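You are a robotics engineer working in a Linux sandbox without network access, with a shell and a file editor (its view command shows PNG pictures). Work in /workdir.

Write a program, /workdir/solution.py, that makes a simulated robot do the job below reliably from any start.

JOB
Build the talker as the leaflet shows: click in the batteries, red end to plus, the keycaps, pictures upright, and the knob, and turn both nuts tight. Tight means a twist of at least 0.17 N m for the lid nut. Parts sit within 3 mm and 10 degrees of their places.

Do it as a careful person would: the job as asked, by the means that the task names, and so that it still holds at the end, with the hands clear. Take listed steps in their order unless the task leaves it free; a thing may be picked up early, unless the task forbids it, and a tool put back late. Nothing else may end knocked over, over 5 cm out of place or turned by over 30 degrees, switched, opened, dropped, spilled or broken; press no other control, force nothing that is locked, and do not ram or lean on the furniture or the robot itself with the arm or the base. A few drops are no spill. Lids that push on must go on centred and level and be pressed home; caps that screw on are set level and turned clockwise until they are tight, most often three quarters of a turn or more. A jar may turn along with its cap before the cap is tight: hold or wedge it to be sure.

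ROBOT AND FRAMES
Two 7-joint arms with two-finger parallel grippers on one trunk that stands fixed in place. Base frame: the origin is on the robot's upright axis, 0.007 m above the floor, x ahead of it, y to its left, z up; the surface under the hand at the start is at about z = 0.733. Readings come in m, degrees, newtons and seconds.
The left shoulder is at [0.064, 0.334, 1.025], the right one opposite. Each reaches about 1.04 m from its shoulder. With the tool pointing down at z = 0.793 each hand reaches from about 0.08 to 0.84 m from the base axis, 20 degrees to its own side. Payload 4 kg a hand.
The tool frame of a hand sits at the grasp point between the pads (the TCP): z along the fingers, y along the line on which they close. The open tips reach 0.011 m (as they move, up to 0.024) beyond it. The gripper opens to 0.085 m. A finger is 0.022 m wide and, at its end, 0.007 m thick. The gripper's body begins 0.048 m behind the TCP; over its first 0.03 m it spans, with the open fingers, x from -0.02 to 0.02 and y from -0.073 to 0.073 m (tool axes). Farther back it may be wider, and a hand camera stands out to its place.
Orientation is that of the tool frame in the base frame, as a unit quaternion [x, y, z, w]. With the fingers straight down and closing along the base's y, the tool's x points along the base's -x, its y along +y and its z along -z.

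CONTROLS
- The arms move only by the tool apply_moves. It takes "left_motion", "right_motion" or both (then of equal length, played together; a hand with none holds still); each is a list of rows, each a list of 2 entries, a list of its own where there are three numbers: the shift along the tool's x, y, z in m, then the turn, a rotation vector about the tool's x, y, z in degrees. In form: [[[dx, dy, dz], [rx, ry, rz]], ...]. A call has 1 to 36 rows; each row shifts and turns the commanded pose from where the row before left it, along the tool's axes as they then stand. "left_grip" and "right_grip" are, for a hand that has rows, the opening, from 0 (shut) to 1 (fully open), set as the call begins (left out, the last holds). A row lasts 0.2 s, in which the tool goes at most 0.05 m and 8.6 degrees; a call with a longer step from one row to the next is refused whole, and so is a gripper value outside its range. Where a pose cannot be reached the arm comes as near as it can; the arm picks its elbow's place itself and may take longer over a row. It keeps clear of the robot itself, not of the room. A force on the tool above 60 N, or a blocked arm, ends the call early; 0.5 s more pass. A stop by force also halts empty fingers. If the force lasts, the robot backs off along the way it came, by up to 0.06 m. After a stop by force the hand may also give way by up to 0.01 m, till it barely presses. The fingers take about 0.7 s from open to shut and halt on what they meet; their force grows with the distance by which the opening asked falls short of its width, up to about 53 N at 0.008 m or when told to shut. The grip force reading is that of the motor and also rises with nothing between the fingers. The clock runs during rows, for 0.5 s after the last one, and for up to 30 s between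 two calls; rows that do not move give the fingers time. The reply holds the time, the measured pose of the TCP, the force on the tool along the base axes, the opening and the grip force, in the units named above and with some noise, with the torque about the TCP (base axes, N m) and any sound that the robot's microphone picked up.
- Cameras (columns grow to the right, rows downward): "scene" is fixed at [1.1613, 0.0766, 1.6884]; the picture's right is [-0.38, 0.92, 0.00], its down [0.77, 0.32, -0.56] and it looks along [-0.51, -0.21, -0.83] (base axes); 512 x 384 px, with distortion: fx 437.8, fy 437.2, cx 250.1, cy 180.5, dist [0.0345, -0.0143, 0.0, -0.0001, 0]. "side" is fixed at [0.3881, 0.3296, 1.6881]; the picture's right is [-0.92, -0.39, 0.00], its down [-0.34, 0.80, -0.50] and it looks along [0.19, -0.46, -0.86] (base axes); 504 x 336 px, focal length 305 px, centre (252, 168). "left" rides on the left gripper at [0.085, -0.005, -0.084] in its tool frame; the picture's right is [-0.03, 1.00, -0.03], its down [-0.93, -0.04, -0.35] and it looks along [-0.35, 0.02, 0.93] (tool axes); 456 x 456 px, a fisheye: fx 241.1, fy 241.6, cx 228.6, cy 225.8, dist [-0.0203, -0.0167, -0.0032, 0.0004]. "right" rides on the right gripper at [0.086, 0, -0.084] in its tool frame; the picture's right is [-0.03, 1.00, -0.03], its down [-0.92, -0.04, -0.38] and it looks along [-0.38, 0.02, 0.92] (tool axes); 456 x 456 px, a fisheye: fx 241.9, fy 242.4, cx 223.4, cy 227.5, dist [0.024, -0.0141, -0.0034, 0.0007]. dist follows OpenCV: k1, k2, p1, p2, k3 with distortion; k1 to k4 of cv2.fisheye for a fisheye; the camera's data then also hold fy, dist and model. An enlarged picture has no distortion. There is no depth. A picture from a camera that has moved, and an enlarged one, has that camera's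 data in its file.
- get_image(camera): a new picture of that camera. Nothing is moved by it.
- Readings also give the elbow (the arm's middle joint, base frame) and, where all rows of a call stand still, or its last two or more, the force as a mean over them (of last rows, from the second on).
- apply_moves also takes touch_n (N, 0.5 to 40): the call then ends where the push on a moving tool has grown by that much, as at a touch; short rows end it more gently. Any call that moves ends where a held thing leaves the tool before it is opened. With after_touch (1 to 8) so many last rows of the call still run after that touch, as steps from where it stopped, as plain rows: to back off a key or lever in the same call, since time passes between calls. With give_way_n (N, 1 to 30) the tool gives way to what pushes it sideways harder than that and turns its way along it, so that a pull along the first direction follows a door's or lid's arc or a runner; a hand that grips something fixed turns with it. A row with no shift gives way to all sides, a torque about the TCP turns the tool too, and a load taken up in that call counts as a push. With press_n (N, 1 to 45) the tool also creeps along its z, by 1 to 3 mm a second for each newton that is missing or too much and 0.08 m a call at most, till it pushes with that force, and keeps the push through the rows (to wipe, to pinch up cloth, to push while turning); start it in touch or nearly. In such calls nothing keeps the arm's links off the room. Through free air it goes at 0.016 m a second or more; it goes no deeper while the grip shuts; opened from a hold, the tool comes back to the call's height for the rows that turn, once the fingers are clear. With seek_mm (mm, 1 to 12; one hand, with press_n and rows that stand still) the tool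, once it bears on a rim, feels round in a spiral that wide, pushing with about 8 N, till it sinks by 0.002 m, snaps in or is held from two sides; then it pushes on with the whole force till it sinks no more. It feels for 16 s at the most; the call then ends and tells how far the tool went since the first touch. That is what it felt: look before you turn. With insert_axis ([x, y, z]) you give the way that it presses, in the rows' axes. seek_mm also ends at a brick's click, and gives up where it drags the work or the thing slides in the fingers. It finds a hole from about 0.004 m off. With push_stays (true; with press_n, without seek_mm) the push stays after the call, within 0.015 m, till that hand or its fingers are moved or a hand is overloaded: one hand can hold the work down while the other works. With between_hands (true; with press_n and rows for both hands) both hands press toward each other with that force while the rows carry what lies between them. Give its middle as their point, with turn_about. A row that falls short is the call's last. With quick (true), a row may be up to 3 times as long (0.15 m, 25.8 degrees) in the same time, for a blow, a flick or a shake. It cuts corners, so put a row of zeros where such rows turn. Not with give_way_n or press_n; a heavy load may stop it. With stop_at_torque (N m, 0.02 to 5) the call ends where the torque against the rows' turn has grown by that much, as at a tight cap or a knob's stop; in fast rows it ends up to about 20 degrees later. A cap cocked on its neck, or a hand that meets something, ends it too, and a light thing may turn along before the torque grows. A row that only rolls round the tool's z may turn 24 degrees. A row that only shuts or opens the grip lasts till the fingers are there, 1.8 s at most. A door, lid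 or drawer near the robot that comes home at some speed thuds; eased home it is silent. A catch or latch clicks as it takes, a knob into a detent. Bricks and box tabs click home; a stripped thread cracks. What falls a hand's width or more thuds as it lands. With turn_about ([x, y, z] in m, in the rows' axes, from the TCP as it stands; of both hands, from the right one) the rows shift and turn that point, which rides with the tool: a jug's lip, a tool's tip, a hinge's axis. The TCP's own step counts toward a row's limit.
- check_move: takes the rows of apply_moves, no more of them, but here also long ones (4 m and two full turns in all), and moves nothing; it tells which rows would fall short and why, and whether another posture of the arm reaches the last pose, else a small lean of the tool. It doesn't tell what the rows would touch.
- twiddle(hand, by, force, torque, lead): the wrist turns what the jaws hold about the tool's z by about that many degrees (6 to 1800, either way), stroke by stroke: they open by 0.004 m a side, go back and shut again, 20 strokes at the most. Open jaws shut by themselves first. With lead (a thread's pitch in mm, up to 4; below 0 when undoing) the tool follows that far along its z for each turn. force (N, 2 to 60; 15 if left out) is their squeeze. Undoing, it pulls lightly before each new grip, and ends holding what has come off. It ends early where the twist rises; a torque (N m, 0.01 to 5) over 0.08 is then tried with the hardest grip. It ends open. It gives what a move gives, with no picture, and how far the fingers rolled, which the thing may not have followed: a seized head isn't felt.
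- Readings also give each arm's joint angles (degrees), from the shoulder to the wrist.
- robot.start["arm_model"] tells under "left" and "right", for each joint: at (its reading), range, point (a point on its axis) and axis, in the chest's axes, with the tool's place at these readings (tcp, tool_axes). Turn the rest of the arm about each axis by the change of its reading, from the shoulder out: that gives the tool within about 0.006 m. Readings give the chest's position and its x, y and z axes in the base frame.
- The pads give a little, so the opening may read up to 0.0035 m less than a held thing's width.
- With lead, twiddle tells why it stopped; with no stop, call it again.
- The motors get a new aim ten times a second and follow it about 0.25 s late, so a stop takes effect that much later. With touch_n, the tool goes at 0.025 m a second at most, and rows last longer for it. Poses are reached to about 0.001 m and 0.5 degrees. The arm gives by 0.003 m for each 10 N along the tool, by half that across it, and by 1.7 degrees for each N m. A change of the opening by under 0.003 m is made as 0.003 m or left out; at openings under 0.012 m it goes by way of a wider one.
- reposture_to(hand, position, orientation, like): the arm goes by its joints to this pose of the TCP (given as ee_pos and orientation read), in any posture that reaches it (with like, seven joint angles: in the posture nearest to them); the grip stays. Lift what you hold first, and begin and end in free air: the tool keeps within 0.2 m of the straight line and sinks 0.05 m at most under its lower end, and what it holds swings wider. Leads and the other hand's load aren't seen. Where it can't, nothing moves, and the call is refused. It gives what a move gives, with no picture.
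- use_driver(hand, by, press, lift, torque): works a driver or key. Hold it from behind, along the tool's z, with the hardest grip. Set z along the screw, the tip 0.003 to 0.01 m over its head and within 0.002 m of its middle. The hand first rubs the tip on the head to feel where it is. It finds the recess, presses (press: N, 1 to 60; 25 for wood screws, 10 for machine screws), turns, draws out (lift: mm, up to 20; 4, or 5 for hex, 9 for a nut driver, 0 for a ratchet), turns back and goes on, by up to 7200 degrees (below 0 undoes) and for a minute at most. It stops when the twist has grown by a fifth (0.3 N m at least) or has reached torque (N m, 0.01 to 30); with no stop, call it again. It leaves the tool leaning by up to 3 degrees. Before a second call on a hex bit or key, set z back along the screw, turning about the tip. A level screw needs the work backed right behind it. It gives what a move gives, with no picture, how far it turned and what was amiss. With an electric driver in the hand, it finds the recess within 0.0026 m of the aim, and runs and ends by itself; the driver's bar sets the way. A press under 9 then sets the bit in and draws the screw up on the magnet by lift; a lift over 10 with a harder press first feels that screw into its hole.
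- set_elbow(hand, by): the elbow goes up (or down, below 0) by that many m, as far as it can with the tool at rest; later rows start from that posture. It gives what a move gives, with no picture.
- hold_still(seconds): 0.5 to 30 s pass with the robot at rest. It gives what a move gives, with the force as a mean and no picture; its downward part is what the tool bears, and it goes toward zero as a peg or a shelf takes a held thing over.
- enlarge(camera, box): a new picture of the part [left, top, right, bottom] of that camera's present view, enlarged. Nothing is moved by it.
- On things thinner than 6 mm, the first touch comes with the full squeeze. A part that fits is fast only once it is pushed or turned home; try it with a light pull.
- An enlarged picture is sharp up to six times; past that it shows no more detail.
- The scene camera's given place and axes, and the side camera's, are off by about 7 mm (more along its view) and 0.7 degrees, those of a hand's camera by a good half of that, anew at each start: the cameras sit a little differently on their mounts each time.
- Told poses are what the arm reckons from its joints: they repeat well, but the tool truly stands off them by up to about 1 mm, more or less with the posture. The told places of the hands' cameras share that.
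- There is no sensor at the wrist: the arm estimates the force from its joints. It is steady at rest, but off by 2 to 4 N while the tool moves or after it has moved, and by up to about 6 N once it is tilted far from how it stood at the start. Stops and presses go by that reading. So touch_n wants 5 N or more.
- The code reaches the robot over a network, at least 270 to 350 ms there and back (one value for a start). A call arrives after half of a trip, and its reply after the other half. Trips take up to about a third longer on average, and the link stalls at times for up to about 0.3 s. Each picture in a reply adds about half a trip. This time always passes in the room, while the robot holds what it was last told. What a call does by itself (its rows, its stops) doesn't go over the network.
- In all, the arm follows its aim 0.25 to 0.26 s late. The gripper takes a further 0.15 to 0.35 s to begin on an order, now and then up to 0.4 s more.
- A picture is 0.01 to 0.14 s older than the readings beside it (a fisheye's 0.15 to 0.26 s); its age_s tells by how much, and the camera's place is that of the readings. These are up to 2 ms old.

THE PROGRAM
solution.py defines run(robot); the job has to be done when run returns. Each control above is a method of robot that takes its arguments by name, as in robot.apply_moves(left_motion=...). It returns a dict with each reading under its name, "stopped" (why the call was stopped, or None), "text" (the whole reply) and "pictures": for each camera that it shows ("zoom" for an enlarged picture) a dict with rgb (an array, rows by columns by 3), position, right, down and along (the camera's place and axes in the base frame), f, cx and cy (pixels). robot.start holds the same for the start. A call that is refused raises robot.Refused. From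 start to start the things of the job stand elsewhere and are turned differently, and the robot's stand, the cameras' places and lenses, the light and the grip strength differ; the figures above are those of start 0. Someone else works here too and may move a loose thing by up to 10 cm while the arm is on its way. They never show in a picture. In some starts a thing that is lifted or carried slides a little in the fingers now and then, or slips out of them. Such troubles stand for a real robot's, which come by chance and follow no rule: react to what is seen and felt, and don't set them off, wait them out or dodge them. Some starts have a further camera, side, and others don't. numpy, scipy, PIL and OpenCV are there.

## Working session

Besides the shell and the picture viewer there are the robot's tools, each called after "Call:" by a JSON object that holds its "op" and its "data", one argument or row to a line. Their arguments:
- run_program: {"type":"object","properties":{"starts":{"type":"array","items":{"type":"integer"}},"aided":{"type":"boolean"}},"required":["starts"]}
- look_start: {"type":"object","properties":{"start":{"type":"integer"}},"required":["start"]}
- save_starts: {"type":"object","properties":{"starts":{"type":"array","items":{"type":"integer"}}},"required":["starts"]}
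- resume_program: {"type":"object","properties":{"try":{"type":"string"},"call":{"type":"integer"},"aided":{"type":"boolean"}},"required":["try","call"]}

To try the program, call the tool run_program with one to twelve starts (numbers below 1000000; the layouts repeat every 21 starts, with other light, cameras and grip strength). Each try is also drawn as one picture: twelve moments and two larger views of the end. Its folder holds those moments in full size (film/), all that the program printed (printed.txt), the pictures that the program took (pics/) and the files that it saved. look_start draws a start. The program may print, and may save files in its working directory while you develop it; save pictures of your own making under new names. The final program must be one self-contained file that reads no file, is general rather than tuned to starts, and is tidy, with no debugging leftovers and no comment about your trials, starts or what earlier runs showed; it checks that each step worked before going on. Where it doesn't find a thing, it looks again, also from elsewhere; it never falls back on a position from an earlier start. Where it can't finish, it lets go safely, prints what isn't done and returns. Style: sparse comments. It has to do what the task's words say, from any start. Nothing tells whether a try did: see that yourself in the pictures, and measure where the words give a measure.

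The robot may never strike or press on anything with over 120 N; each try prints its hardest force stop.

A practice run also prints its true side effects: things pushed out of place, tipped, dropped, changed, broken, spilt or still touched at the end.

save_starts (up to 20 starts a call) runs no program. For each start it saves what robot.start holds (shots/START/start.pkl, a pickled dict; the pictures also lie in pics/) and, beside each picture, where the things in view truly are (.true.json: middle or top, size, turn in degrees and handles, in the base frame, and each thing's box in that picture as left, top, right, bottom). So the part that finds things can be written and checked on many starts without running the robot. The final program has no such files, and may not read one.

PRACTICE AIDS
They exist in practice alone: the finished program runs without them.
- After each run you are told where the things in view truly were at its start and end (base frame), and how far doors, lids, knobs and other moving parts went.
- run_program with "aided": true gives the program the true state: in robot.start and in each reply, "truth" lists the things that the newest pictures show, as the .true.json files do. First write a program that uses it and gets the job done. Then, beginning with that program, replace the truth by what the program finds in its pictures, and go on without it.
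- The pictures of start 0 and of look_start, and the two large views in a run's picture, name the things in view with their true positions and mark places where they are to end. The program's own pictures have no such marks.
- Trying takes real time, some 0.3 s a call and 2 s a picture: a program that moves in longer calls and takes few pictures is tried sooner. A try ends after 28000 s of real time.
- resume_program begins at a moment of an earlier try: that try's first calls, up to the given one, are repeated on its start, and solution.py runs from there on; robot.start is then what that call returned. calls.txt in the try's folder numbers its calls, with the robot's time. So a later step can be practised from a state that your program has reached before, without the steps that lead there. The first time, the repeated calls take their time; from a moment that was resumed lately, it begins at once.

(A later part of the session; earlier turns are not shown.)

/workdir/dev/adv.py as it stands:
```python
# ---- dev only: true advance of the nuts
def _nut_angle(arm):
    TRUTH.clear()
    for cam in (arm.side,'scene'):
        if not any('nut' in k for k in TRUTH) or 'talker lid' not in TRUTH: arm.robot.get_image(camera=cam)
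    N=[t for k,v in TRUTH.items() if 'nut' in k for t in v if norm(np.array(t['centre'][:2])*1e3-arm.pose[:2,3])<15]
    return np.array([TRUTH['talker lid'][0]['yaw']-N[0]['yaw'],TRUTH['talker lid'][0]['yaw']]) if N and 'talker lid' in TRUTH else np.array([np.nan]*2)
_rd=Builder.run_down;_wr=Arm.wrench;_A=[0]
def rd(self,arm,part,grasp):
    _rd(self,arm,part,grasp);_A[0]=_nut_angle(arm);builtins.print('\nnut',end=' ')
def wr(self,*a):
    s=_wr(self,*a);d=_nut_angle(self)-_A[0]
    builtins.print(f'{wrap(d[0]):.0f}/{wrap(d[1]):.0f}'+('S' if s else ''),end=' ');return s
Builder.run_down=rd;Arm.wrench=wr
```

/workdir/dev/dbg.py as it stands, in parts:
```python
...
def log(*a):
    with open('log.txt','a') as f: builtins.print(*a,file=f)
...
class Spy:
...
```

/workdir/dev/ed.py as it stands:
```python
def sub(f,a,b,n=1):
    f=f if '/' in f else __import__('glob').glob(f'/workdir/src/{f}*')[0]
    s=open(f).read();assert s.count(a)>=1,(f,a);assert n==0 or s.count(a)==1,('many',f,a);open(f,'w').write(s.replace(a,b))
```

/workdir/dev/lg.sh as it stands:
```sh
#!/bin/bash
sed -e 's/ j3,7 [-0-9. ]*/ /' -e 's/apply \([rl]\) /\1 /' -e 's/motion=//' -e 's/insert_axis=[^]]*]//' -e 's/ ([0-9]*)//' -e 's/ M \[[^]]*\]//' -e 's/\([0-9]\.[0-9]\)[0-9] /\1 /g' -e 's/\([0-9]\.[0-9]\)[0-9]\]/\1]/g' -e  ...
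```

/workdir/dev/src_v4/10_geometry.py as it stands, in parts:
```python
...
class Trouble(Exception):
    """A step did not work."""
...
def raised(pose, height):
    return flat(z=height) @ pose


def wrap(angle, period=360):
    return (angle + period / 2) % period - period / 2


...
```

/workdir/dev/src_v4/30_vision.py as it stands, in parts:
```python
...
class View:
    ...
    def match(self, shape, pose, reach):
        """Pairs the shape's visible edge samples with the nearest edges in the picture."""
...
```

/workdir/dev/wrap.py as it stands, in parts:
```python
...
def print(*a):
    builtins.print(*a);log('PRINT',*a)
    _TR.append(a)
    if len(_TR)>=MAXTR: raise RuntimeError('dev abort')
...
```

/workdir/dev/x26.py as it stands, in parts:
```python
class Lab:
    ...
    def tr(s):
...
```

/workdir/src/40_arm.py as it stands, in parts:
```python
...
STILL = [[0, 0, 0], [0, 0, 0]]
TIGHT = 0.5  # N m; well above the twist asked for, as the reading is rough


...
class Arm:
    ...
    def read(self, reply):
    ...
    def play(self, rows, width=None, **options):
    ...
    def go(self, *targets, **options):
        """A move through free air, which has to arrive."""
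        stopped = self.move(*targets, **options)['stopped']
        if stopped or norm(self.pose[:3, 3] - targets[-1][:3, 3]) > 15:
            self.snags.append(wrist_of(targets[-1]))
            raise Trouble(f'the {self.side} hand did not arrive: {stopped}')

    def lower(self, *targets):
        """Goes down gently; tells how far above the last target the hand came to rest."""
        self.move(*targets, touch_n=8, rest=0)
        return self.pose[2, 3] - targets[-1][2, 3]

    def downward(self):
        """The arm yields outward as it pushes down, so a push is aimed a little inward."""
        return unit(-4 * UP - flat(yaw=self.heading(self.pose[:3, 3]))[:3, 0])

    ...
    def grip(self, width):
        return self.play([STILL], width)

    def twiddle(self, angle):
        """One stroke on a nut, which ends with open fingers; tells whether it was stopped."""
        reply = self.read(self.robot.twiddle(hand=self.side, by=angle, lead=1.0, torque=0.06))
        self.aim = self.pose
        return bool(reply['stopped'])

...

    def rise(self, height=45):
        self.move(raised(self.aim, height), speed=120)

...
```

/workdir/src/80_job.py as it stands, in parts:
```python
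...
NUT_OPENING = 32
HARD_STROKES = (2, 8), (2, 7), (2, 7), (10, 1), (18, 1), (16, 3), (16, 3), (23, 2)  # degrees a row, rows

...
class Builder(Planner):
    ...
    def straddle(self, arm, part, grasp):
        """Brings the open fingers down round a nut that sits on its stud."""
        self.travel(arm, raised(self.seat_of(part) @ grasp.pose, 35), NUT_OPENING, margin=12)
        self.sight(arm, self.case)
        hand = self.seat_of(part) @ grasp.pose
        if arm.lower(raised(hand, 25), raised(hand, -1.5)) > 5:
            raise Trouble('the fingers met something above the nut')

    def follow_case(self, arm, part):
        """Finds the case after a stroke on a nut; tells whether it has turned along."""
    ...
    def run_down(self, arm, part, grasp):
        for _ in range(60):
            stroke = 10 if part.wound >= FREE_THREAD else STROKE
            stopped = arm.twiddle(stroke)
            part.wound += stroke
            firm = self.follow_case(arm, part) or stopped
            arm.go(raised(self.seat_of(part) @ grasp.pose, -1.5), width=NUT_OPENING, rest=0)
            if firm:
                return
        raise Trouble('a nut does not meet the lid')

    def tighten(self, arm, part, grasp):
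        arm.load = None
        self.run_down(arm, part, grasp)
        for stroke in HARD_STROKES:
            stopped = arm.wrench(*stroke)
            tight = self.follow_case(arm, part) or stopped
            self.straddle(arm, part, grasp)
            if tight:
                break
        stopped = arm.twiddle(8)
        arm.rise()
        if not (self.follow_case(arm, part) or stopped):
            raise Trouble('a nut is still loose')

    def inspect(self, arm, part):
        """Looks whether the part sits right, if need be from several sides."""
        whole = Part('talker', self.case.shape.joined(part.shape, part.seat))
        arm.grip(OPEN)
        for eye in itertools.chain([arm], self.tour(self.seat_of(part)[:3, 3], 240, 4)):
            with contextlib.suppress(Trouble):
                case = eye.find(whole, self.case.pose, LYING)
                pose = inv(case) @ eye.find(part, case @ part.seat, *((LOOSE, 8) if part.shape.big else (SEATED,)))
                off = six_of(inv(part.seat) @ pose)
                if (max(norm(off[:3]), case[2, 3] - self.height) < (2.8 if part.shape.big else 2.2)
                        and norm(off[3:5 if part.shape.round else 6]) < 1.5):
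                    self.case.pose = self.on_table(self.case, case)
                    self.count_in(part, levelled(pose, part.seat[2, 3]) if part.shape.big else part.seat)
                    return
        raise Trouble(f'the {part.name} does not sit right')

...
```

Call:
{"op": "run_program", "data": {
  "starts": [9,6,4,15,18,10],
  "aided": true
}}

```text
start 9: the program ran to its end; ended at 1861 s after 820 calls; force stops 0; side effects: none; picture: runs/081_start9/film.png
truly, at the start (base frame, m): talker case middle [0.698, 0.161, 0.768], turned -94.0 degrees; speaker middle [0.526, 0.577, 0.757], turned 114.0 degrees; switch board middle [0.881, -0.101, 0.756], turned -80.0 degrees; talker lid middle [0.644, 0.411, 0.766], turned -179.0 degrees; battery middle [0.566, 0.036, 0.754], turned -33.0 degrees; battery middle [0.711, -0.114, 0.754], turned 176.0 degrees; more keycap middle [0.592, -0.141, 0.755], turned -2.0 degrees; drink keycap middle [0.478, 0.506, 0.755], turned -78.0 degrees; eat keycap middle [0.676, 0.006, 0.755], turned -67.0 degrees; yes keycap middle [0.706, -0.295, 0.755], turned 97.0 degrees; no keycap middle [0.597, 0.604, 0.755], turned -133.0 degrees; help keycap middle [0.524, 0.205, 0.755], turned 108.0 degrees; lid nut middle [0.633, -0.235, 0.753], turned 141.0 degrees; lid nut middle [0.51, 0.32, 0.753], turned 139.0 degrees; volume knob middle [0.774, -0.065, 0.755], turned -158.0 degrees; battery rest middle [0.613, -0.043, 0.751], turned -77.0 degrees
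truly, at the end (base frame, m): talker case middle [0.692, 0.162, 0.768], turned -94.0 degrees; speaker middle [0.756, 0.236, 0.763], turned 17.0 degrees; switch board middle [0.662, 0.164, 0.768], turned -94.0 degrees; talker lid middle [0.692, 0.162, 0.779], turned -94.0 degrees; battery middle [0.752, 0.184, 0.764], turned -94.0 degrees; battery middle [0.748, 0.129, 0.764], turned -94.0 degrees; more keycap middle [0.692, 0.216, 0.779], turned -95.0 degrees; drink keycap middle [0.687, 0.162, 0.779], turned -95.0 degrees; eat keycap middle [0.683, 0.108, 0.779], turned -94.0 degrees; yes keycap middle [0.642, 0.22, 0.779], turned -94.0 degrees; no keycap middle [0.638, 0.166, 0.779], turned -94.0 degrees; help keycap middle [0.633, 0.112, 0.779], turned -94.0 degrees; lid nut middle [0.688, 0.256, 0.786], turned 91.0 degrees; lid nut middle [0.673, 0.069, 0.786], turned 49.0 degrees; volume knob middle [0.744, 0.078, 0.789], turned -154.0 degrees; battery rest middle [0.613, -0.043, 0.751], turned -77.0 degrees
Trying again: the more keycap is not where it was expected

nut 5/0 10/0 12/0 12/0 19/0 25/0 27/0 29/0 
nut 4/0 6/0 7/0 11/0 15/0 20/0 21/0 23/0 Trying again: a nut is still loose

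nut -1/-1 -1/-1 -1/-1 -1/-1 0/-1 2/-1 3/-1 4/-1 The talker is built.

start 6: the program ran to its end; ended at 1876 s after 816 calls; force stops 0; side effects: none; picture: runs/081_start6/film.png
truly, at the start (base frame, m): talker case middle [0.679, -0.132, 0.76], turned -93.0 degrees; speaker middle [0.848, -0.114, 0.749], turned -20.0 degrees; switch board middle [0.635, -0.443, 0.748], turned -90.0 degrees; talker lid middle [0.814, 0.109, 0.757], turned 155.0 degrees; battery middle [0.451, -0.374, 0.745], turned 172.0 degrees; battery middle [0.537, -0.025, 0.745], turned 10.0 degrees; more keycap middle [0.783, -0.305, 0.746], turned -2.0 degrees; drink keycap middle [0.503, -0.574, 0.746], turned 138.0 degrees; eat keycap middle [0.582, 0.068, 0.746], turned -148.0 degrees; yes keycap middle [0.712, 0.343, 0.746], turned -50.0 degrees; no keycap middle [0.639, -0.576, 0.746], turned 142.0 degrees; help keycap middle [0.597, 0.242, 0.746], turned 76.0 degrees; lid nut middle [0.777, -0.422, 0.744], turned 25.0 degrees; lid nut middle [0.455, -0.297, 0.744], turned -155.0 degrees; volume knob middle [0.515, -0.385, 0.747], turned 175.0 degrees; battery rest middle [0.529, -0.261, 0.742], turned -60.0 degrees
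truly, at the end (base frame, m): talker case middle [0.678, -0.134, 0.76], turned -93.0 degrees; speaker middle [0.741, -0.058, 0.755], turned 24.0 degrees; switch board middle [0.648, -0.132, 0.76], turned -93.0 degrees; talker lid middle [0.678, -0.134, 0.77], turned -93.0 degrees; battery middle [0.734, -0.166, 0.755], turned -93.0 degrees; battery middle [0.737, -0.11, 0.755], turned -93.0 degrees; more keycap middle [0.677, -0.079, 0.77], turned -93.0 degrees; drink keycap middle [0.673, -0.133, 0.77], turned -93.0 degrees; eat keycap middle [0.67, -0.187, 0.77], turned -93.0 degrees; yes keycap middle [0.627, -0.076, 0.77], turned -93.0 degrees; no keycap middle [0.623, -0.13, 0.77], turned -92.0 degrees; help keycap middle [0.62, -0.184, 0.77], turned -93.0 degrees; lid nut middle [0.671, -0.039, 0.777], turned 127.0 degrees; lid nut middle [0.66, -0.227, 0.777], turned 170.0 degrees; volume knob middle [0.731, -0.217, 0.78], turned 178.0 degrees; battery rest middle [0.529, -0.261, 0.742], turned -60.0 degrees
Trying again: the battery is not where it was expected
Trying again: the battery slipped out of the fingers
Trying again: the board slipped out of the fingers
Trying again: the lid slipped out of the fingers

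nut 14/0 15/0 15/0 16/0 19/0 26/0 31/0 33/0 
nut 16/0 17/0 17/0 19/0 23/0 31/0 34/0 37/0 The talker is built.

start 4: the program ran to its end; ended at 1708 s after 705 calls; force stops 0; side effects: none; picture: runs/081_start4/film.png
truly, at the start (base frame, m): talker case middle [0.722, -0.085, 0.767], turned -84.0 degrees; speaker middle [0.57, 0.204, 0.756], turned 50.0 degrees; switch board middle [0.877, -0.355, 0.755], turned 61.0 degrees; talker lid middle [0.765, 0.241, 0.765], turned -106.0 degrees; battery middle [0.562, -0.031, 0.753], turned -90.0 degrees; battery middle [0.856, -0.213, 0.753], turned 120.0 degrees; more keycap middle [0.707, -0.26, 0.754], turned -177.0 degrees; drink keycap middle [0.773, -0.233, 0.754], turned 155.0 degrees; eat keycap middle [0.801, 0.433, 0.754], turned 25.0 degrees; yes keycap middle [0.703, -0.346, 0.754], turned -38.0 degrees; no keycap middle [0.588, -0.37, 0.754], turned -16.0 degrees; help keycap middle [0.742, -0.439, 0.754], turned 107.0 degrees; lid nut middle [0.596, 0.111, 0.752], turned -8.0 degrees; lid nut middle [0.727, -0.54, 0.752], turned -105.0 degrees; volume knob middle [0.554, 0.292, 0.754], turned -71.0 degrees; battery rest middle [0.605, -0.273, 0.75], turned -80.0 degrees
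truly, at the end (base frame, m): talker case middle [0.663, -0.026, 0.767], turned -76.0 degrees; speaker middle [0.699, 0.065, 0.762], turned 17.0 degrees; switch board middle [0.634, -0.034, 0.767], turned -76.0 degrees; talker lid middle [0.662, -0.027, 0.778], turned -76.0 degrees; battery middle [0.712, 0.014, 0.763], turned -75.0 degrees; battery middle [0.726, -0.04, 0.763], turned -75.0 degrees; more keycap middle [0.645, 0.024, 0.778], turned -76.0 degrees; drink keycap middle [0.658, -0.028, 0.778], turned -76.0 degrees; eat keycap middle [0.671, -0.08, 0.778], turned -75.0 degrees; yes keycap middle [0.596, 0.012, 0.778], turned -76.0 degrees; no keycap middle [0.61, -0.04, 0.778], turned -76.0 degrees; help keycap middle [0.623, -0.092, 0.778], turned -76.0 degrees; lid nut middle [0.628, 0.062, 0.785], turned -48.0 degrees; lid nut middle [0.674, -0.12, 0.785], turned -165.0 degrees; volume knob middle [0.739, -0.089, 0.788], turned -165.0 degrees; battery rest middle [0.605, -0.273, 0.75], turned -80.0 degrees
Trying again: the drink keycap is not where it was expected

nut 10/0 12/0 15/0 18/0 24/0 34/0 38/0 41/0 
nut 5/0 7/0 8/0 17/0 21/0 27/-1 33/-1 37/-1 The talker is built.

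start 15: the program ran to its end; ended at 1500 s after 604 calls; force stops 0; side effects: none; picture: runs/081_start15/film.png
truly, at the start (base frame, m): talker case middle [0.626, 0.175, 0.761], turned 171.0 degrees; speaker middle [0.529, 0.349, 0.75], turned 91.0 degrees; switch board middle [0.772, -0.06, 0.749], turned -58.0 degrees; talker lid middle [0.684, 0.446, 0.759], turned -81.0 degrees; battery middle [0.667, -0.319, 0.747], turned -32.0 degrees; battery middle [0.808, 0.134, 0.747], turned -36.0 degrees; more keycap middle [0.446, 0.472, 0.748], turned 168.0 degrees; drink keycap middle [0.752, -0.23, 0.748], turned 12.0 degrees; eat keycap middle [0.823, -0.345, 0.748], turned -154.0 degrees; yes keycap middle [0.58, -0.214, 0.748], turned 116.0 degrees; no keycap middle [0.513, 0.672, 0.748], turned 121.0 degrees; help keycap middle [0.644, -0.139, 0.748], turned 4.0 degrees; lid nut middle [0.573, -0.153, 0.746], turned 133.0 degrees; lid nut middle [0.828, -0.183, 0.746], turned -101.0 degrees; volume knob middle [0.552, 0.423, 0.748], turned -90.0 degrees; battery rest middle [0.577, 0.01, 0.744], turned -60.0 degrees
truly, at the end (base frame, m): talker case middle [0.624, 0.175, 0.761], turned 170.0 degrees; speaker middle [0.692, 0.105, 0.756], turned 81.0 degrees; switch board middle [0.629, 0.205, 0.761], turned 170.0 degrees; talker lid middle [0.624, 0.176, 0.772], turned 170.0 degrees; battery middle [0.64, 0.114, 0.757], turned 170.0 degrees; battery middle [0.585, 0.123, 0.757], turned 170.0 degrees; more keycap middle [0.678, 0.171, 0.772], turned 170.0 degrees; drink keycap middle [0.624, 0.18, 0.772], turned 169.0 degrees; eat keycap middle [0.571, 0.19, 0.772], turned 169.0 degrees; yes keycap middle [0.687,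 0.22, 0.772], turned 170.0 degrees; no keycap middle [0.633, 0.229, 0.772], turned 169.0 degrees; help keycap middle [0.58, 0.239, 0.772], turned 169.0 degrees; lid nut middle [0.719, 0.171, 0.779], turned 147.0 degrees; lid nut middle [0.534, 0.204, 0.779], turned -74.0 degrees; volume knob middle [0.535, 0.133, 0.782], turned -100.0 degrees; battery rest middle [0.577, 0.01, 0.744], turned -60.0 degrees

nut 8/-1 17/-1 19/-1S 
nut 6/0 7/0 8/0 16/0 23/0 30/0 34/0 36/0 The talker is built.

start 18: the program ran to its end; ended at 1296 s after 479 calls; force stops 0; side effects: none; picture: runs/081_start18/film.png
truly, at the start (base frame, m): talker case middle [0.715, -0.212, 0.759], turned -117.0 degrees; speaker middle [0.8, -0.415, 0.748], turned -101.0 degrees; switch board middle [0.804, -0.561, 0.747], turned -48.0 degrees; talker lid middle [0.752, 0.037, 0.756], turned -31.0 degrees; battery middle [0.575, -0.125, 0.744], turned 6.0 degrees; battery middle [0.522, -0.465, 0.744], turned 47.0 degrees; more keycap middle [0.552, 0.042, 0.745], turned 87.0 degrees; drink keycap middle [0.628, -0.621, 0.745], turned 14.0 degrees; eat keycap middle [0.526, -0.045, 0.745], turned -101.0 degrees; yes keycap middle [0.721, 0.208, 0.745], turned 1.0 degrees; no keycap middle [0.516, -0.248, 0.745], turned 5.0 degrees; help keycap middle [0.729, -0.389, 0.745], turned -156.0 degrees; lid nut middle [0.57, 0.116, 0.743], turned -149.0 degrees; lid nut middle [0.468, -0.558, 0.743], turned -153.0 degrees; volume knob middle [0.597, -0.475, 0.746], turned -39.0 degrees; battery rest middle [0.57, -0.378, 0.741], turned -62.0 degrees
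truly, at the end (base frame, m): talker case middle [0.695, -0.213, 0.759], turned -118.0 degrees; speaker middle [0.783, -0.171, 0.754], turned -54.0 degrees; switch board middle [0.668, -0.2, 0.759], turned -118.0 degrees; talker lid middle [0.694, -0.213, 0.769], turned -118.0 degrees; battery middle [0.732, -0.266, 0.754], turned -118.0 degrees; battery middle [0.759, -0.217, 0.754], turned -118.0 degrees; more keycap middle [0.715, -0.163, 0.769], turned -117.0 degrees; drink keycap middle [0.69, -0.211, 0.769], turned -118.0 degrees; eat keycap middle [0.665, -0.259, 0.769], turned -118.0 degrees; yes keycap middle [0.671, -0.14, 0.769], turned -118.0 degrees; no keycap middle [0.646, -0.188, 0.769], turned -118.0 degrees; help keycap middle [0.621, -0.236, 0.769], turned -118.0 degrees; lid nut middle [0.64, -0.291, 0.776], turned -124.0 degrees; lid nut middle [0.728, -0.125, 0.776], turned -27.0 degrees; volume knob middle [0.708, -0.311, 0.779], turned -28.0 degrees; battery rest middle [0.57, -0.378, 0.741], turned -62.0 degrees

nut 13/0S 
nut 15/0 21/0S The talker is built.

start 10: the program ran to its end; ended at 1709 s after 734 calls; force stops 0; side effects: none; picture: runs/081_start10/film.png
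truly, at the start (base frame, m): talker case middle [0.724, 0.096, 0.769], turned -77.0 degrees; speaker middle [0.764, -0.145, 0.758], turned -119.0 degrees; switch board middle [0.771, -0.319, 0.757], turned -95.0 degrees; talker lid middle [0.765, 0.442, 0.767], turned 8.0 degrees; battery middle [0.55, 0.123, 0.755], turned -117.0 degrees; battery middle [0.658, -0.185, 0.755], turned 162.0 degrees; more keycap middle [0.471, 0.527, 0.756], turned 44.0 degrees; drink keycap middle [0.867, -0.077, 0.756], turned -52.0 degrees; eat keycap middle [0.583, -0.204, 0.756], turned 66.0 degrees; yes keycap middle [0.6, -0.336, 0.756], turned 14.0 degrees; no keycap middle [0.53, 0.339, 0.756], turned 49.0 degrees; help keycap middle [0.596, 0.26, 0.756], turned -111.0 degrees; lid nut middle [0.54, -0.155, 0.754], turned 117.0 degrees; lid nut middle [0.509, -0.048, 0.754], turned -122.0 degrees; volume knob middle [0.573, 0.001, 0.756], turned -110.0 degrees; battery rest middle [0.598, -0.078, 0.751], turned -87.0 degrees
truly, at the end (base frame, m): talker case middle [0.69, 0.13, 0.769], turned -78.0 degrees; speaker middle [0.73, 0.22, 0.764], turned -151.0 degrees; switch board middle [0.661, 0.124, 0.769], turned -78.0 degrees; talker lid middle [0.69, 0.13, 0.78], turned -78.0 degrees; battery middle [0.741, 0.169, 0.765], turned -78.0 degrees; battery middle [0.753, 0.114, 0.765], turned -78.0 degrees; more keycap middle [0.673, 0.182, 0.78], turned -77.0 degrees; drink keycap middle [0.685, 0.129, 0.78], turned -78.0 degrees; eat keycap middle [0.697, 0.077, 0.78], turned -77.0 degrees; yes keycap middle [0.625, 0.171, 0.78], turned -77.0 degrees; no keycap middle [0.636, 0.119, 0.78], turned -78.0 degrees; help keycap middle [0.648, 0.066, 0.78], turned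 -78.0 degrees; lid nut middle [0.658, 0.22, 0.786], turned 48.0 degrees; lid nut middle [0.698, 0.036, 0.786], turned -155.0 degrees; volume knob middle [0.763, 0.064, 0.79], turned -108.0 degrees; battery rest middle [0.598, -0.078, 0.751], turned -87.0 degrees
Trying again: the board slipped out of the fingers
Trying again: the eat keycap slipped out of the fingers

nut 12/0 12/0 13/0 16/0 20/0 29/0 33/0 37/0 
nut 11/0 12/0 12/0 16/0 20/0 28/-1 33/-1 37/-1 The talker is built.
```

```bash
cd /workdir; tail -32 runs/063_start11/solution.py; tail -c 700 runs/063_start11/printed.txt; tail -c 500 runs/061_start11/printed.txt; grep -l -i "crack" runs/*/log.txt
```

```text
    return v
Arm.scan=scan


def run(robot):
    robot=Spy(robot)
    side='left'
    arm=Arm(robot,side);other=Arm(robot,'right')
    home=other.pose.copy();other.rise(60)
    def tr():
        TRUTH.clear()
        for cam in (side,'scene'):
            if not any('nut' in k for k in TRUTH) or 'talker lid' not in TRUTH: robot.get_image(camera=cam)
        n=min(sum([v for k,v in TRUTH.items() if 'nut' in k],[]),key=lambda t:norm(np.array(t['centre'][:2])*1e3-home[:2,3]))
        c=TRUTH['talker lid'][0]
        return f"adv {-wrap(n['yaw']-c['yaw']+120):.0f} lid {c['yaw']}"
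    case=flat(649.3,-41.7,742.3,-64.9)
    hand=tool(moved(case,(92,-65,32+24)),-20)
    other.go(raised(hand,120),raised(hand,25),width=0)
    other.lower(raised(hand,-3))
    r=other.play([STILL]*10,press_n=30,push_stays=True);print(r['left_ft_force'])
    arm.go(raised(home,120),raised(home,25),width=32)
    print('open',[arm.play([[[0,0,0],[0,0,1]]]*2)[side+'_wrist_torque'][2] for k in range(10)])
    arm.aim=arm.pose;arm.go(raised(home,25));arm.lower(home)
    for k in range(32):
        if k==20: arm.aim=arm.pose;arm.go(home)
        arm.grip(0)
        r=arm.play([[[0,0,0],[0,0,1]]]*(2 if k<20 else 4));m=r[side+'_wrist_torque'][2]
        m1=robot.hold_still(seconds=1)[side+'_wrist_torque'][2]
        m2=arm.grip(32)[side+'_wrist_torque'][2]
        print(f'M {m} {m1} {m2} d {m1-m2:.2f}',tr(),r.get('heard') or '')
    arm.aim=arm.pose;arm.let_go(4);other.rise()
dv 15 lid -64.0 
M 1.07 0.87 -0.22 d 1.09 adv 16 lid -64.0 
M 1.06 0.89 -0.13 d 1.02 adv 16 lid -64.0 
M 0.82 0.54 -0.27 d 0.81 adv 15 lid -64.0 
M 0.96 0.75 -0.15 d 0.90 adv 15 lid -64.0 
M 1.11 0.59 -0.13 d 0.72 adv 16 lid -64.0 
M 1.12 0.98 -0.12 d 1.10 adv 16 lid -64.0 
M 1.13 0.96 -0.13 d 1.09 adv 16 lid -64.0 
M 0.99 0.81 -0.26 d 1.07 adv 16 lid -64.0 
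M 0.98 0.82 -0.11 d 0.93 adv 16 lid -64.0 
M 1.0 0.6 -0.24 d 0.84 adv 16 lid -64.0 
M 1.36 0.97 -0.01 d 0.98 adv 16 lid -64.0 
M 1.13 1.04 -0.2 d 1.24 adv 16 lid -64.0 
M 1.2 0.91 -0.09 d 1.00 adv 16 lid -64.0 
M 1.09 0.73 -0.19 d 0.92 adv 16 lid -64.0 
M 1.09 0.76 -0.23 d 0.99 adv 15 lid -65.0 
M 1.1 0.83 -0.31 d 1.14 adv 15 lid -65.0 
 0.63 Fz 26.2 nut-lid -137 lid -65.0 
18.4 M 0.67 Fz 21.5 nut-lid -138 lid -65.0 
20.2 M 0.62 Fz 25.7 nut-lid -138 lid -66.0 
21.6 M 0.48 Fz 20.6 nut-lid -139 lid -66.0 
23.1 M 0.05 Fz 22.6 nut-lid -140 lid -66.0 
24.6 M 0.5 Fz 25.5 nut-lid -142 lid -66.0 
25.8 M 0.55 Fz 19.8 nut-lid -142 lid -66.0 
27.4 M 0.41 Fz 18.9 nut-lid -143 lid -66.0 
28.9 M 0.65 Fz 19.4 nut-lid -144 lid -66.0 
30.3 M 0.41 Fz 21.4 nut-lid -145 lid -66.0 
32.0 M 0.77 Fz 21.6 nut-lid -146 lid -66.0 
nut-lid -146 lid -66.0
```

```bash
cd /workdir; for r in 081_start10 081_start15; do echo == $r; sed -e 's/ j3,7 .*//' -e 's/apply \([rl]\) /\1 /' -e 's/motion=//' -e 's/insert_axis=[^]]*]//' -e 's/ ([0-9]*)//' -e 's/,//g' runs/$r/log.txt | grep -B1 -A1 press_n=22 | grep -v "^--" | cut -c1-150 | tail -9; done
```

```text
== 081_start10
627 1528.7 l 1 grip=0.0 [702.70 37.90 809.40 yaw -51.18 tilt 0.23] F [-3.1 -0.9 -0.6] M [-0.16 -0.12 -0.14] w 23.5 29.9
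628 1530.8 l press_n=22  7 [702.30 38.10 809.30 yaw -51.19 tilt 1.26] F [-5.0 -0.3 23.2] M [-0.25 -0.14 0.04] w 23.5 29.8
629 1534.0 l stop_at_torque=0.5 8 [702.30 38.10 808.10 yaw -66.91 tilt 1.38] F [-3.1 0.0 23.4] M [-0.44 -0.04 0.33] w 24.1 29.3
638 1546.4 l 1 grip=0.0 [702.40 37.70 810.00 yaw -51.44 tilt 0.11] F [0.7 0.4 -0.3] M [0.0 -0.31 0.11] w 24.1 30.2
639 1548.5 l press_n=22  7 [701.90 37.80 809.80 yaw -51.44 tilt 1.15] F [-1.1 1.7 22.5] M [0.06 -0.19 0.05] w 24.1 29.5
640 1551.5 l stop_at_torque=0.5 7 [702.10 37.60 807.90 yaw -65.00 tilt 1.06] F [0.3 2.6 19.9] M [-0.19 -0.14 0.39] w 24.1 29.8
649 1563.7 l 1 grip=0.0 [701.90 37.40 809.50 yaw -52.21 tilt 0.26] F [1.9 0.2 -1.0] M [0.0 -0.08 -0.02] w 24.1 30.4
650 1565.9 l press_n=22  7 [701.20 37.40 809.70 yaw -52.21 tilt 0.92] F [-0.6 1.5 22.1] M [-0.12 0.12 -0.04] w 24.1 29.3
651 1569.3 l stop_at_torque=0.5 7 [701.30 37.10 807.40 yaw -65.61 tilt 1.26] F [-1.0 2.0 21.4] M [-0.22 -0.17 0.34] w 24.1 29.9
== 081_start15
491 1302.9 l 1 grip=0.0 [533.90 202.50 800.50 yaw 14.95 tilt 0.00] F [1.2 -0.6 1.1] M [0.13 0.22 -0.05] w 23.9 48.8
492 1305.1 l press_n=22  7 [533.60 202.60 800.30 yaw 14.95 tilt 0.73] F [-1.6 0.5 24.0] M [0.04 0.18 -0.2] w 23.9 49.2
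493 1308.4 l stop_at_torque=0.5 8 [533.60 202.70 798.70 yaw -0.23 tilt 0.92] F [-0.2 -0.8 21.0] M [0.23 0.12 0.13] w 23.6 48.6
502 1321.1 l 1 grip=0.0 [533.60 202.50 800.30 yaw 15.06 tilt 0.11] F [-1.2 -0.8 1.1] M [0.08 -0.04 -0.07] w 23.9 48.7
503 1323.3 l press_n=22  7 [533.40 202.60 800.20 yaw 15.18 tilt 0.72] F [-3.7 -0.2 23.3] M [0.16 -0.01 -0.2] w 23.9 48.9
504 1327.2 l stop_at_torque=0.5 7 [533.50 202.60 797.90 yaw 1.72 tilt 0.83] F [-1.4 -0.2 18.6] M [0.17 -0.04 0.18] w 23.6 48.6
513 1339.7 l 1 grip=0.0 [533.80 202.90 799.90 yaw 14.93 tilt 0.26] F [0.8 -3.6 1.2] M [0.34 -0.06 -0.14] w 23.9 49.0
514 1341.9 l press_n=22  7 [533.50 203.00 799.80 yaw 14.93 tilt 0.46] F [-2.2 -1.9 23.7] M [0.32 -0.04 -0.08] w 23.9 48.3
515 1344.5 l stop_at_torque=0.5 7 [533.80 202.90 797.60 yaw 1.26 tilt 0.36] F [0.5 -0.9 19.0] M [0.03 0.05 0.13] w 23.6 48.6
```

```bash
cd /workdir/dev; python3 - <<'EOF'
from ed import sub
s=open('/workdir/src/40_arm.py').read()
old=s[s.index('    def twiddle(self'):s.index('    def rise(self')]
sub('40',old,'''    def twiddle(self, angle, torque):
        """One stroke on a nut, which ends with open fingers; tells whether the twist rose to the torque."""
        reply = self.read(self.robot.twiddle(hand=self.side, by=angle, lead=1.0, torque=torque,
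                                             force=15 if angle > 10 else 60))
        self.aim = self.pose
        return bool(reply['stopped'])

    def wrench(self, step, count):
        """A stroke with a push that holds the work still; tells whether the nut stopped it.
        Slick pads get a nut further in brisk steps, with the fingertips on the lid."""
        height, push, guard = (-3, 12, {}) if step > 5 else (2.5, 22, {'stop_at_torque': MOST_TWIST})
        self.rise(height)
        self.grip(0)
        if self.width < 18:
            raise Trouble('the fingers missed the nut')
        before = self.pose
        self.play([STILL] * 7, press_n=push, insert_axis=list(self.downward() @ self.pose[:3, :3]))
        stopped = self.play([[[0, 0, 0], [0, 0, step]]] * count, **guard)['stopped']
        slid = self.pose[2, 3] < before[2, 3] - 2
        self.grip(self.width + 8)
        return stopped and not slid

''')
sub('40','''TIGHT = 0.5  # N m; well above the twist asked for, as the reading is rough
''','''SNUG, TIGHT, MOST_TWIST = 0.06, 0.2, 0.5  # N m
''')
s=open('/workdir/src/80_job.py').read()
sub('80',s[s.index('HARD_STROKES = '):s.index('\nLoad = ')],'''SLOW_STROKES = (2, 8), (2, 7), (2, 7)  # degrees a row, rows
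BRISK_STROKES = (10, 1), (18, 1), (16, 3), (16, 3), (23, 2)
''')
sub('80','stopped = arm.twiddle(stroke)','stopped = arm.twiddle(stroke, SNUG)')
sub('80',s[s.index('    def tighten('):s.index('    def inspect(')],'''    def tighten(self, arm, part, grasp):
        def stroke(action, *values):
            self.straddle(arm, part, grasp)
            outcome = action(*values)
            arm.rise()
            return outcome, self.follow_case(arm, part)

        def turn_until_firm(strokes):
            return any(any(stroke(arm.wrench, *values)) for values in strokes)

        arm.load = None
        self.run_down(arm, part, grasp)
        firm = turn_until_firm(SLOW_STROKES)
        stopped, dragged = stroke(arm.twiddle, 8, TIGHT)
        if stopped or (firm and dragged):
            return
        turn_until_firm(BRISK_STROKES)
        if not any(stroke(arm.twiddle, 8, SNUG)):
            raise Trouble('a nut is still loose')
        print('A nut is as tight as the pads get it, but its twist could not be measured.')

''')
EOF
cat >> adv.py <<'EOF'
_tw=Arm.twiddle
def tw(self,angle,torque):
    s=_tw(self,angle,torque)
    if angle==8:
        d=_nut_angle(self)-_A[0];builtins.print(f'T{torque}:{wrap(d[0]):.0f}/{wrap(d[1]):.0f}'+('S' if s else ''),end=' ')
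    return s
Arm.twiddle=tw
EOF
cat > x27.py <<'EOF'
def run(robot):
    L=Lab(Spy(robot));a=L.arm
    def back(): a.rise();a.go(raised(L.home,22),width=32);a.lower(L.home)
    for st in SLOW_STROKES:
        s=a.wrench(*st);t=L.tr();print(st,bool(s),t);back()
        if abs(float(t.split()[3]))>4 or s: break
    for tq in (0.1,0.13,0.16,0.2,0.2,0.25,0.3,0.35,0.4):
        r=a.read(L.robot.twiddle(hand=a.side,by=8,lead=1.0,torque=tq,force=60));a.aim=a.pose;print(tq,r['stopped'],r.get('fingers rolled'),L.tr());back()
    a.rise()
EOF
cd ..; python3 build.py dbg.py x26.py x27.py; grep -n "def travel" -A42 src/60_bench.py src/70_plan.py | cut -d- -f3- | cut -c1-130
```

```text
1869 lines
src/60_bench.py:27:    def travel(self, arm, target, width=None, margin=None):
        for other in self.arms:
            if other is not arm and apart(other.pose, other.parked) > 20:
                self.park(other)
        if arm.is_twisted() and not arm.load:
            self.park(arm)
        arm.go(*self.route(arm, target, width or 0, margin or (12 if arm.load else 30)), width=width)

    def park(self, arm):
        arm.move(*self.route(arm, arm.parked, 0, 40), rest=0)
        if arm.is_twisted() or abs(arm.joints[2]) > 30:
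            arm.reposture(arm.parked)

    def route(self, arm, target, width, margin):
        """A way over low things, drawn toward the shoulder where it meets tall ones."""
        tops = self.obstacles(arm.load and arm.load.part)
        bodies = [(np.eye(4), grown(hand_boxes(max(arm.width, width)), 5))]
        if arm.load:
            bodies.append((arm.held, grown(arm.load.part.shape.solids, (8, 8, 0))))

        def lift(pose):
            return max(overlap(pose @ offset, boxes, tops) for offset, boxes in bodies) + margin

        def pull(pose):
            return next((by for by in range(0, 200, 20) if lift(arm.drawn_in(pose, by)) < 80), 0)

        steps = [arm.pose, *arm.steps(arm.pose, target, 100 if arm.load else 170)]
        pulls = arch([pull(pose) for pose in steps])
        if pulls.any():
            steps = [arm.pose, *map(arm.drawn_in, steps, pulls), target]
        return [*map(raised, steps, arch([min(lift(pose), 80) for pose in steps])), target]

    def calibrate(self):
        """Looks at the case from several sides to learn how the cameras sit and how high the table is."""
        for arm, station in zip(self.arms, STATIONS[0]):
            arm.reposture(tool(station, 0, 22))
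        views = [arm.look(np.array([700, 0.5 * arm.pose[1, 3], self.height]), 400) for arm in self.arms]
        for stations in STATIONS:
            share, self.case.pose = best_of(fit for view in views
                                            for fit in view.sweep(CASE, view.hunt(CASE, self.height)[1], 24))
            if share > CONFIRMED:
                break
            views = self.scans(stations)
```

Call:
{"op": "resume_program", "data": {
  "try": "071_start4",
  "call": 522,
  "aided": true
}}

```text
start 4: the program ran to its end; ended at 1584 s after 75 calls; force stops 0; side effects: none; picture: runs/082_start4/film.png
truly, at the start (base frame, m): talker case middle [0.722, -0.085, 0.767], turned -84.0 degrees; speaker middle [0.57, 0.204, 0.756], turned 50.0 degrees; switch board middle [0.877, -0.355, 0.755], turned 61.0 degrees; talker lid middle [0.765, 0.241, 0.765], turned -106.0 degrees; battery middle [0.562, -0.031, 0.753], turned -90.0 degrees; battery middle [0.856, -0.213, 0.753], turned 120.0 degrees; more keycap middle [0.707, -0.26, 0.754], turned -177.0 degrees; drink keycap middle [0.773, -0.233, 0.754], turned 155.0 degrees; eat keycap middle [0.801, 0.433, 0.754], turned 25.0 degrees; yes keycap middle [0.703, -0.346, 0.754], turned -38.0 degrees; no keycap middle [0.588, -0.37, 0.754], turned -16.0 degrees; help keycap middle [0.742, -0.439, 0.754], turned 107.0 degrees; lid nut middle [0.596, 0.111, 0.752], turned -8.0 degrees; lid nut middle [0.727, -0.54, 0.752], turned -105.0 degrees; volume knob middle [0.554, 0.292, 0.754], turned -71.0 degrees; battery rest middle [0.605, -0.273, 0.75], turned -80.0 degrees
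truly, at the end (base frame, m): talker case middle [0.664, -0.095, 0.767], turned -88.0 degrees; talker lid middle [0.664, -0.095, 0.778], turned -89.0 degrees; more keycap middle [0.658, -0.041, 0.778], turned -88.0 degrees; drink keycap middle [0.659, -0.095, 0.778], turned -89.0 degrees; eat keycap middle [0.66, -0.149, 0.778], turned -88.0 degrees; yes keycap middle [0.608, -0.042, 0.778], turned -88.0 degrees; no keycap middle [0.609, -0.096, 0.778], turned -88.0 degrees; help keycap middle [0.61, -0.15, 0.778], turned -89.0 degrees; lid nut middle [0.649, -0.001, 0.785], turned -68.0 degrees; lid nut middle [0.655, -0.189, 0.785], turned -158.0 degrees; volume knob middle [0.554, 0.292, 0.754], turned -71.0 degrees; battery rest middle [0.605, -0.273, 0.75], turned -80.0 degrees; leaflet middle [1.049, 0.022, 0.879], turned -94.0 degrees
(2, 8) False adv 6 (lid 0 xy 0 0)
(2, 7) False adv 8 (lid 0 xy 0 0)
(2, 7) False adv 8 (lid 0 xy 0 0)
0.1 the twist at the wrist rose to the torque asked for 0.0 adv 9 (lid 0 xy 0 0)
0.13 the twist at the wrist rose to the torque asked for 0.0 adv 12 (lid 0 xy 0 0)
0.16 the twist at the wrist rose to the torque asked for 0.0 adv 14 (lid 0 xy -1 0)
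0.2 the twist at the wrist rose to the torque asked for 0.0 adv 15 (lid 0 xy -1 0)
0.2 the twist at the wrist rose to the torque asked for 0.0 adv 13 (lid -1 xy -1 0)
0.25 the twist at the wrist rose to the torque asked for 0.0 adv 14 (lid -1 xy -1 0)
0.3 None 8.0 adv 17 (lid -1 xy -1 0)
0.35 None 7.0 adv 17 (lid -1 xy -1 0)
0.4 None 8.0 adv 17 (lid -1 xy -1 0)
```

Call:
{"op": "resume_program", "data": {
  "try": "040_start11",
  "call": 320,
  "aided": true
}}

```text
start 11: the program crashed; ended at 962 s after 38 calls; force stops 0; side effects: talker rest was pushed out of place; talker more is still touched; picture: runs/083_start11/film.png
truly, at the start (base frame, m): talker case middle [0.708, -0.071, 0.763], turned -90.0 degrees; speaker middle [0.84, -0.136, 0.752], turned -94.0 degrees; switch board middle [0.76, -0.471, 0.752], turned -159.0 degrees; talker lid middle [0.867, 0.31, 0.761], turned 71.0 degrees; battery middle [0.632, -0.214, 0.749], turned -173.0 degrees; battery middle [0.696, -0.244, 0.749], turned 15.0 degrees; more keycap middle [0.707, 0.367, 0.75], turned -5.0 degrees; drink keycap middle [0.479, -0.475, 0.75], turned -23.0 degrees; eat keycap middle [0.668, 0.182, 0.75], turned -102.0 degrees; yes keycap middle [0.618, -0.376, 0.75], turned 28.0 degrees; no keycap middle [0.542, -0.112, 0.75], turned -62.0 degrees; help keycap middle [0.538, -0.344, 0.75], turned -91.0 degrees; lid nut middle [0.684, -0.386, 0.748], turned -145.0 degrees; lid nut middle [0.519, -0.406, 0.748], turned 173.0 degrees; volume knob middle [0.749, 0.159, 0.751], turned 97.0 degrees; battery rest middle [0.546, -0.2, 0.746], turned -86.0 degrees
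truly, at the end (base frame, m): 
(2, 8) False adv 15 (lid 0 xy -1 0)
(2, 7) True adv 21 (lid 0 xy -1 0)
0.1 None 8.0 adv 20 (lid -9 xy -1 -1)
0.13 None 7.0 adv 21 (lid -16 xy -2 -2)
0.16 the twist at the wrist rose to the torque asked for 0.0 adv 21 (lid -23 xy -4 -2)
Traceback (most recent call last):
  File "solution.py", line 1868, in run
    r=a.read(L.robot.twiddle(hand=a.side,by=8,lead=1.0,torque=tq,force=60));a.aim=a.pose;print(tq,r['stopped'],r.get('fingers rolled'),L.tr());back()
                                                                                                                                       ~~~~^^
  File "solution.py", line 1846, in tr
    n=min(sum([v for k,v in TRUTH.items() if 'nut' in k],[]),key=lambda t:norm(np.array(t['centre'][:2])*1e3-s.home[:2,3]))
ValueError: min() iterable argument is empty
```

```bash
cd /workdir; cat src/70_plan.py; sed -n 1,26p src/60_bench.py
```

```text
# ---------------------------------------------------------------- choosing hands, grasps and places
# Holds are tables of costs, with a row for each arm and a column for each grasp of a part.

EASY, DETOUR, AWKWARD = 90, 150, 200


def kept(part, holds):
    """The cheapest of the holds that each hold can turn into without letting go."""
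    if not part.shape.round:
        return holds
    by_spin = holds.reshape(*holds.shape[:-1], -1, len(TILTS))
    return np.tile(by_spin.min(-2), by_spin.shape[-2])


def least(holds):
    return holds.min((-2, -1))


class Planner(Bench):
    def strains(self, hands):
        return np.stack([arm.strain(hands.reshape(-1, 4, 4), self.airspace, other).reshape(hands.shape[:-2])
                         for arm, other in itertools.permutations(self.arms)], -2)

    def efforts(self, part, poses):
        hands = raised(poses[..., None, :, :] @ np.array([grasp.pose for grasp in part.grasps]), 35)
        return self.strains(hands) + [abs(grasp.tilt) + 40 * (grasp.width > 45) for grasp in part.grasps]

    def tour(self, point, distance, count):
        """Points a camera at a point from one side after another; gives the arm each time."""
        hands = np.array([self.arms[0].viewpoint(point - (short, 0, 0), distance, spin, tilt) for short in (0, 110)
                          for spin in range(0, 360, 20) for tilt in (0, 10, 22, 34, 44)])
        cameras, tops = hands @ self.arms[0].mount, self.obstacles()
        ways = unit(point - cameras[:, :3, 3])
        costs = (self.strains(hands) + 150 * norm(ways - cameras[:, :3, 2], axis=1)
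                 + [10 * max(overlap(hand, hand_boxes(OPEN), tops) + 30, 0) for hand in hands])
        for _ in range(count):
            side, index = np.unravel_index(costs.argmin(), costs.shape)
            if costs[side, index] < AWKWARD:
                self.travel(self.arms[side], hands[index], OPEN)
                yield self.arms[side]
                costs += 700 * (0.6 - norm(ways - ways[index], axis=1)).clip(0)
                costs[side] -= 20

    def holds(self, part, pose, *ignored, allowed=True):
        costs = np.where(allowed, self.efforts(part, pose), np.inf)
        tops = self.obstacles(part, *ignored)
        tops = tops[norm(tops[:, :2] - pose[:2, 3], axis=1) < part.shape.radius + 180]
        for index in np.flatnonzero(costs.min(0) < np.inf):
            grasp = part.grasps[index]
            boxes = hand_boxes(grasp.width + 2 * PICK_GAP) + finger_boxes(grasp.width)
            depth = overlap(pose @ grasp.pose, grown(boxes, (2, 2, 0)), tops)
            if part is self.case:
                depth = max(depth, overlap(grasp.pose, hand_boxes(grasp.width + 2 * PICK_GAP), part.shape.tops))
            if depth > 0:
                costs[:, index] += AWKWARD + 10 * depth
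        return costs

    def seat_holds(self, part, case_pose):
        return self.holds(part, case_pose @ part.seat, self.case, allowed=part.seatable)

    def choose(self, part, starts, ends):
        """The arm that is to move the part, and its grasps at the start and at the end."""
        side, first = np.unravel_index((starts + kept(part, ends)).argmin(), starts.shape)
        arm, grasp = self.arms[side], part.grasps[first]
        last = (kept(part, self.only(arm, part, grasp)) + ends)[side].argmin()
        return arm, grasp, part.grasps[last]

    def only(self, arm, part, grasp):
        return np.where(np.outer([other is arm for other in self.arms],
                                 [other is grasp for other in part.grasps]), 0, np.inf)

    def free_places(self, part, lane):
        shape = part.shape
        crowd = KDTree(self.obstacles(part)[:, :2])
        cover = lattice(*shape.bounds * (1, 1, 0), 20) * (0.8 if shape.round else 1)
        spots = lattice((380, -800, 0), (900, 800, 0), 20)
        spots = spots[self.ground.depth(spots) > shape.size[1] / 2 - 40]
        for turn in [0] if shape.round else range(0, 360, 30):
            pose = flat(0, 0, self.height + shape.rest, yaw_of(self.case.pose) + turn)
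            points = spots[:, None] + moved(pose, cover)
            room = crowd.query(points[..., :2], distance_upper_bound=40)[0].min(1)
            if lane:
                room = np.minimum(room, 8 - lane.depth(points).max(1))
            free = (room > (15 if shape.big else 26)) & (self.ground.depth(points).min(1) > -40)
            yield from (frame(spot) @ pose for spot in spots[free])

    def stopover(self, part, picks, case_pose, lane=None):
        """Where to set a part down so that it is then easy to take to its seat, and the holds there."""
        picks, seats = kept(part, picks), kept(part, self.seat_holds(part, case_pose))

        def cost(holds, places):
            way = sum(norm(places[..., :2, 3] - end[:2, 3], axis=-1) for end in (part.pose, case_pose))
            onward = np.minimum(least(holds + seats), 2 * (AWKWARD + least(holds)))
            return least(picks + holds) + onward + way / 10

        places = np.array(list(self.free_places(part, lane)))
        hopes = [hope for first in range(0, len(places), 400) for batch in [places[first:first + 400]]
                 for hope in cost(self.efforts(part, batch), batch)]
        best, lowest = None, np.inf
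        for index in np.argsort(hopes)[:80]:
            if hopes[index] + 20 < lowest:
                holds = self.holds(part, places[index])
                if cost(holds, places[index]) < lowest:
                    best, lowest = (places[index], holds), cost(holds, places[index])
        if best is None:
            raise Trouble(f'there is no room to set the {part.name} down')
        return best

    def righting(self, part, goal):
        """The arm, the grasp and the tool pose over a bare spot that tip a toppled part back to that angle."""
        spots = np.unique([place[:3, 3] + 55 * UP for place in self.free_places(part, None)], axis=0).reshape(-1, 3)
        tops = self.obstacles(part)
        room = np.minimum(KDTree(tops[:, :2]).query(spots[:, :2])[0], self.ground.depth(spots) + 20)
        crowding = norm(spots - part.pose[:3, 3], axis=1) / 10 - 3 * room.clip(max=80)
        crowding += self.strains(np.array([tool(spot, 0) for spot in spots]).reshape(-1, 4, 4)).min(0)
        leans = [tool((0, 0, 0), spin, tilt) for spin in range(0, 360, 30) for tilt in (-40, -30, 40, 50, 60)]
        hands = np.array([frame(spot) @ leans @ flat(z=-20) for spot in spots]).reshape(-1, 4, 4)
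        axes = np.array([(inv(grasp.pose) @ part.shape.turn)[:3, 2] for grasp in part.grasps])
        tilts = np.degrees(np.arccos((axes @ hands[:, 2, :3].T).clip(-1, 1)))
        costs = self.holds(part, part.pose)[..., None] + 8 * abs(tilts - goal)
        totals = costs.min(1) + self.strains(hands) + crowding.repeat(len(leans))
        for choice in np.argsort(totals, axis=None)[:np.count_nonzero(totals < np.inf)]:
            side, index = np.unravel_index(choice, totals.shape)
            if overlap(hands[index], hand_boxes(OPEN), tops) < -50:
                return self.arms[side], part.grasps[costs[side, :, index].argmin()], hands[index]
        raise Trouble(f'there is no way to stand the {part.name} up')

    def lanes(self):
        """Places that the case can slide to, each with its lane and the parts that lie in that."""
        start = self.case.pose
        for x, y, turn in itertools.product(range(-220, 61, 20), range(-210, 211, 30), range(-24, 25, 12)):
            place = flat(start[0, 3] + x, start[1, 3] + y, self.height, self.first_yaw + turn)
            if self.ground.depth(moved(place, CASE.footprint)).min() > -40:
                lane = Area(np.vstack([moved(start, 0.98 * CASE.footprint), moved(place, 1.1 * CASE.footprint)]))
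                if (lane.depth(self.clutter) < 0).all():
                    yield place, lane, [part for part in self.loose if lane.depth(part.tops).max() > 0]

    def best_lane(self, part):
        """The slide that brings the part's seat within reach and leaves the least work for later."""
        lanes = list(self.lanes())
        places = np.array([place for place, _, _ in lanes]).reshape(-1, 4, 4)
        costs = np.array([norm(six_of(inv(self.case.pose) @ place) * (1, 1, 0, 0, 0, 4)) / 150
                          + sum(5 if other.shape.big else 1.5 for other in blockers)
                          for place, _, blockers in lanes])
        for other in self.loose:
            picks = self.holds(other, other.pose)
            seats = np.where(other.seatable, self.efforts(other, places @ other.seat), np.inf)
            indirect = least(kept(other, picks) + seats) >= least(picks) + least(seats) + DETOUR
            costs += np.where(least(seats) < EASY, indirect + least(seats) / 400, np.inf if other is part else 1.7)
        grips = self.holds(self.case, self.case.pose)
        for index in np.argsort(costs)[:np.count_nonzero(costs < np.inf)]:
            place, _, blockers = lanes[index]
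            if least(grips + self.holds(self.case, place, *blockers)) < least(grips) + DETOUR:
                return lanes[index]
        raise Trouble(f'the place of the {part.name} cannot be brought within reach')
# ---------------------------------------------------------------- what lies where

STATIONS = [((510, -300, 1170), (510, 210, 1170)), ((460, -470, 1120), (440, 60, 1120)),
            ((620, -170, 1090), (620, 260, 1090))]


def arch(values):
    """The lowest profile that rises once and falls once, a step ahead of the values."""
    values = ndimage.maximum_filter1d(np.maximum(values, 0.0), 3)
    return np.minimum(np.maximum.accumulate(values), np.maximum.accumulate(values[::-1])[::-1])


class Bench:
    """Keeps track of the things on the table and moves the hands clear of them."""

    def __init__(self, robot):
        self.arms = [Arm(robot, 'right'), Arm(robot, 'left')]
        self.case, self.loose, self.fitted = empty_case(), parts_in_order(), []
        self.height = 740.0
        self.clutter = np.zeros((0, 3))
        self.ground = self.airspace = self.first_yaw = None

    def obstacles(self, *but):
        return np.vstack([self.clutter] + [part.tops for part in (self.case, *self.loose)
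                                           if part.pose is not None and part not in but])
```

```bash
cd /workdir; python3 - <<'EOF'
import glob,re
# case yaw change during each tighten, from the logs
for d in sorted(glob.glob('runs/0[3-8]*')):
    try: L=open(d+'/log.txt').read().split('\n')
    except: continue
    out=[];ys=None
    for l in L:
        if l.startswith('## tighten'): ys=[]
        elif l.startswith(('## inspect','PRINT')) and ys is not None:
            if len(ys)>20: out.append(' '.join(f'{(y-ys[0]+180)%360-180:.0f}' for y in ys[-12::1]))
            ys=None
        elif ys is not None:
            m=re.match(r'\s+fit\d+ other q=([\d.]+) \[\S+ \S+ \S+ yaw (\S+)',l)
            if m and float(m[1])>.5: ys.append(float(m[2]))
    if out: print(d[5:],' | '.join(o if abs(float(o.split()[-1]))>3 else 'none' for o in out))
EOF
```

```text
038_start11 none | 0 0 0 0 0 0 0 0 0 0 -5 -7
038_start12 none | none
038_start14 none | none
038_start15 none | none
038_start16 none | none
038_start17 none | none
038_start19 -1 -1 -1 -1 -1 -1 -1 -1 -1 -1 -1 -4 | none
038_start6 none | none
038_start7 none | none
040_start10 none | none
040_start11 none | -1 -1 -1 -1 -1 -1 -1 -1 -1 -1 -9 -9
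040_start18 none | none
040_start9 none | none
071_start15 none | none
071_start202 none | none
071_start206 none | none
071_start4 none | none
071_start6 none | none
071_start9 none | none
081_start10 none | none
081_start15 none | none
081_start18 none | none
081_start4 none | none
081_start6 none | none
081_start9 none | none
```

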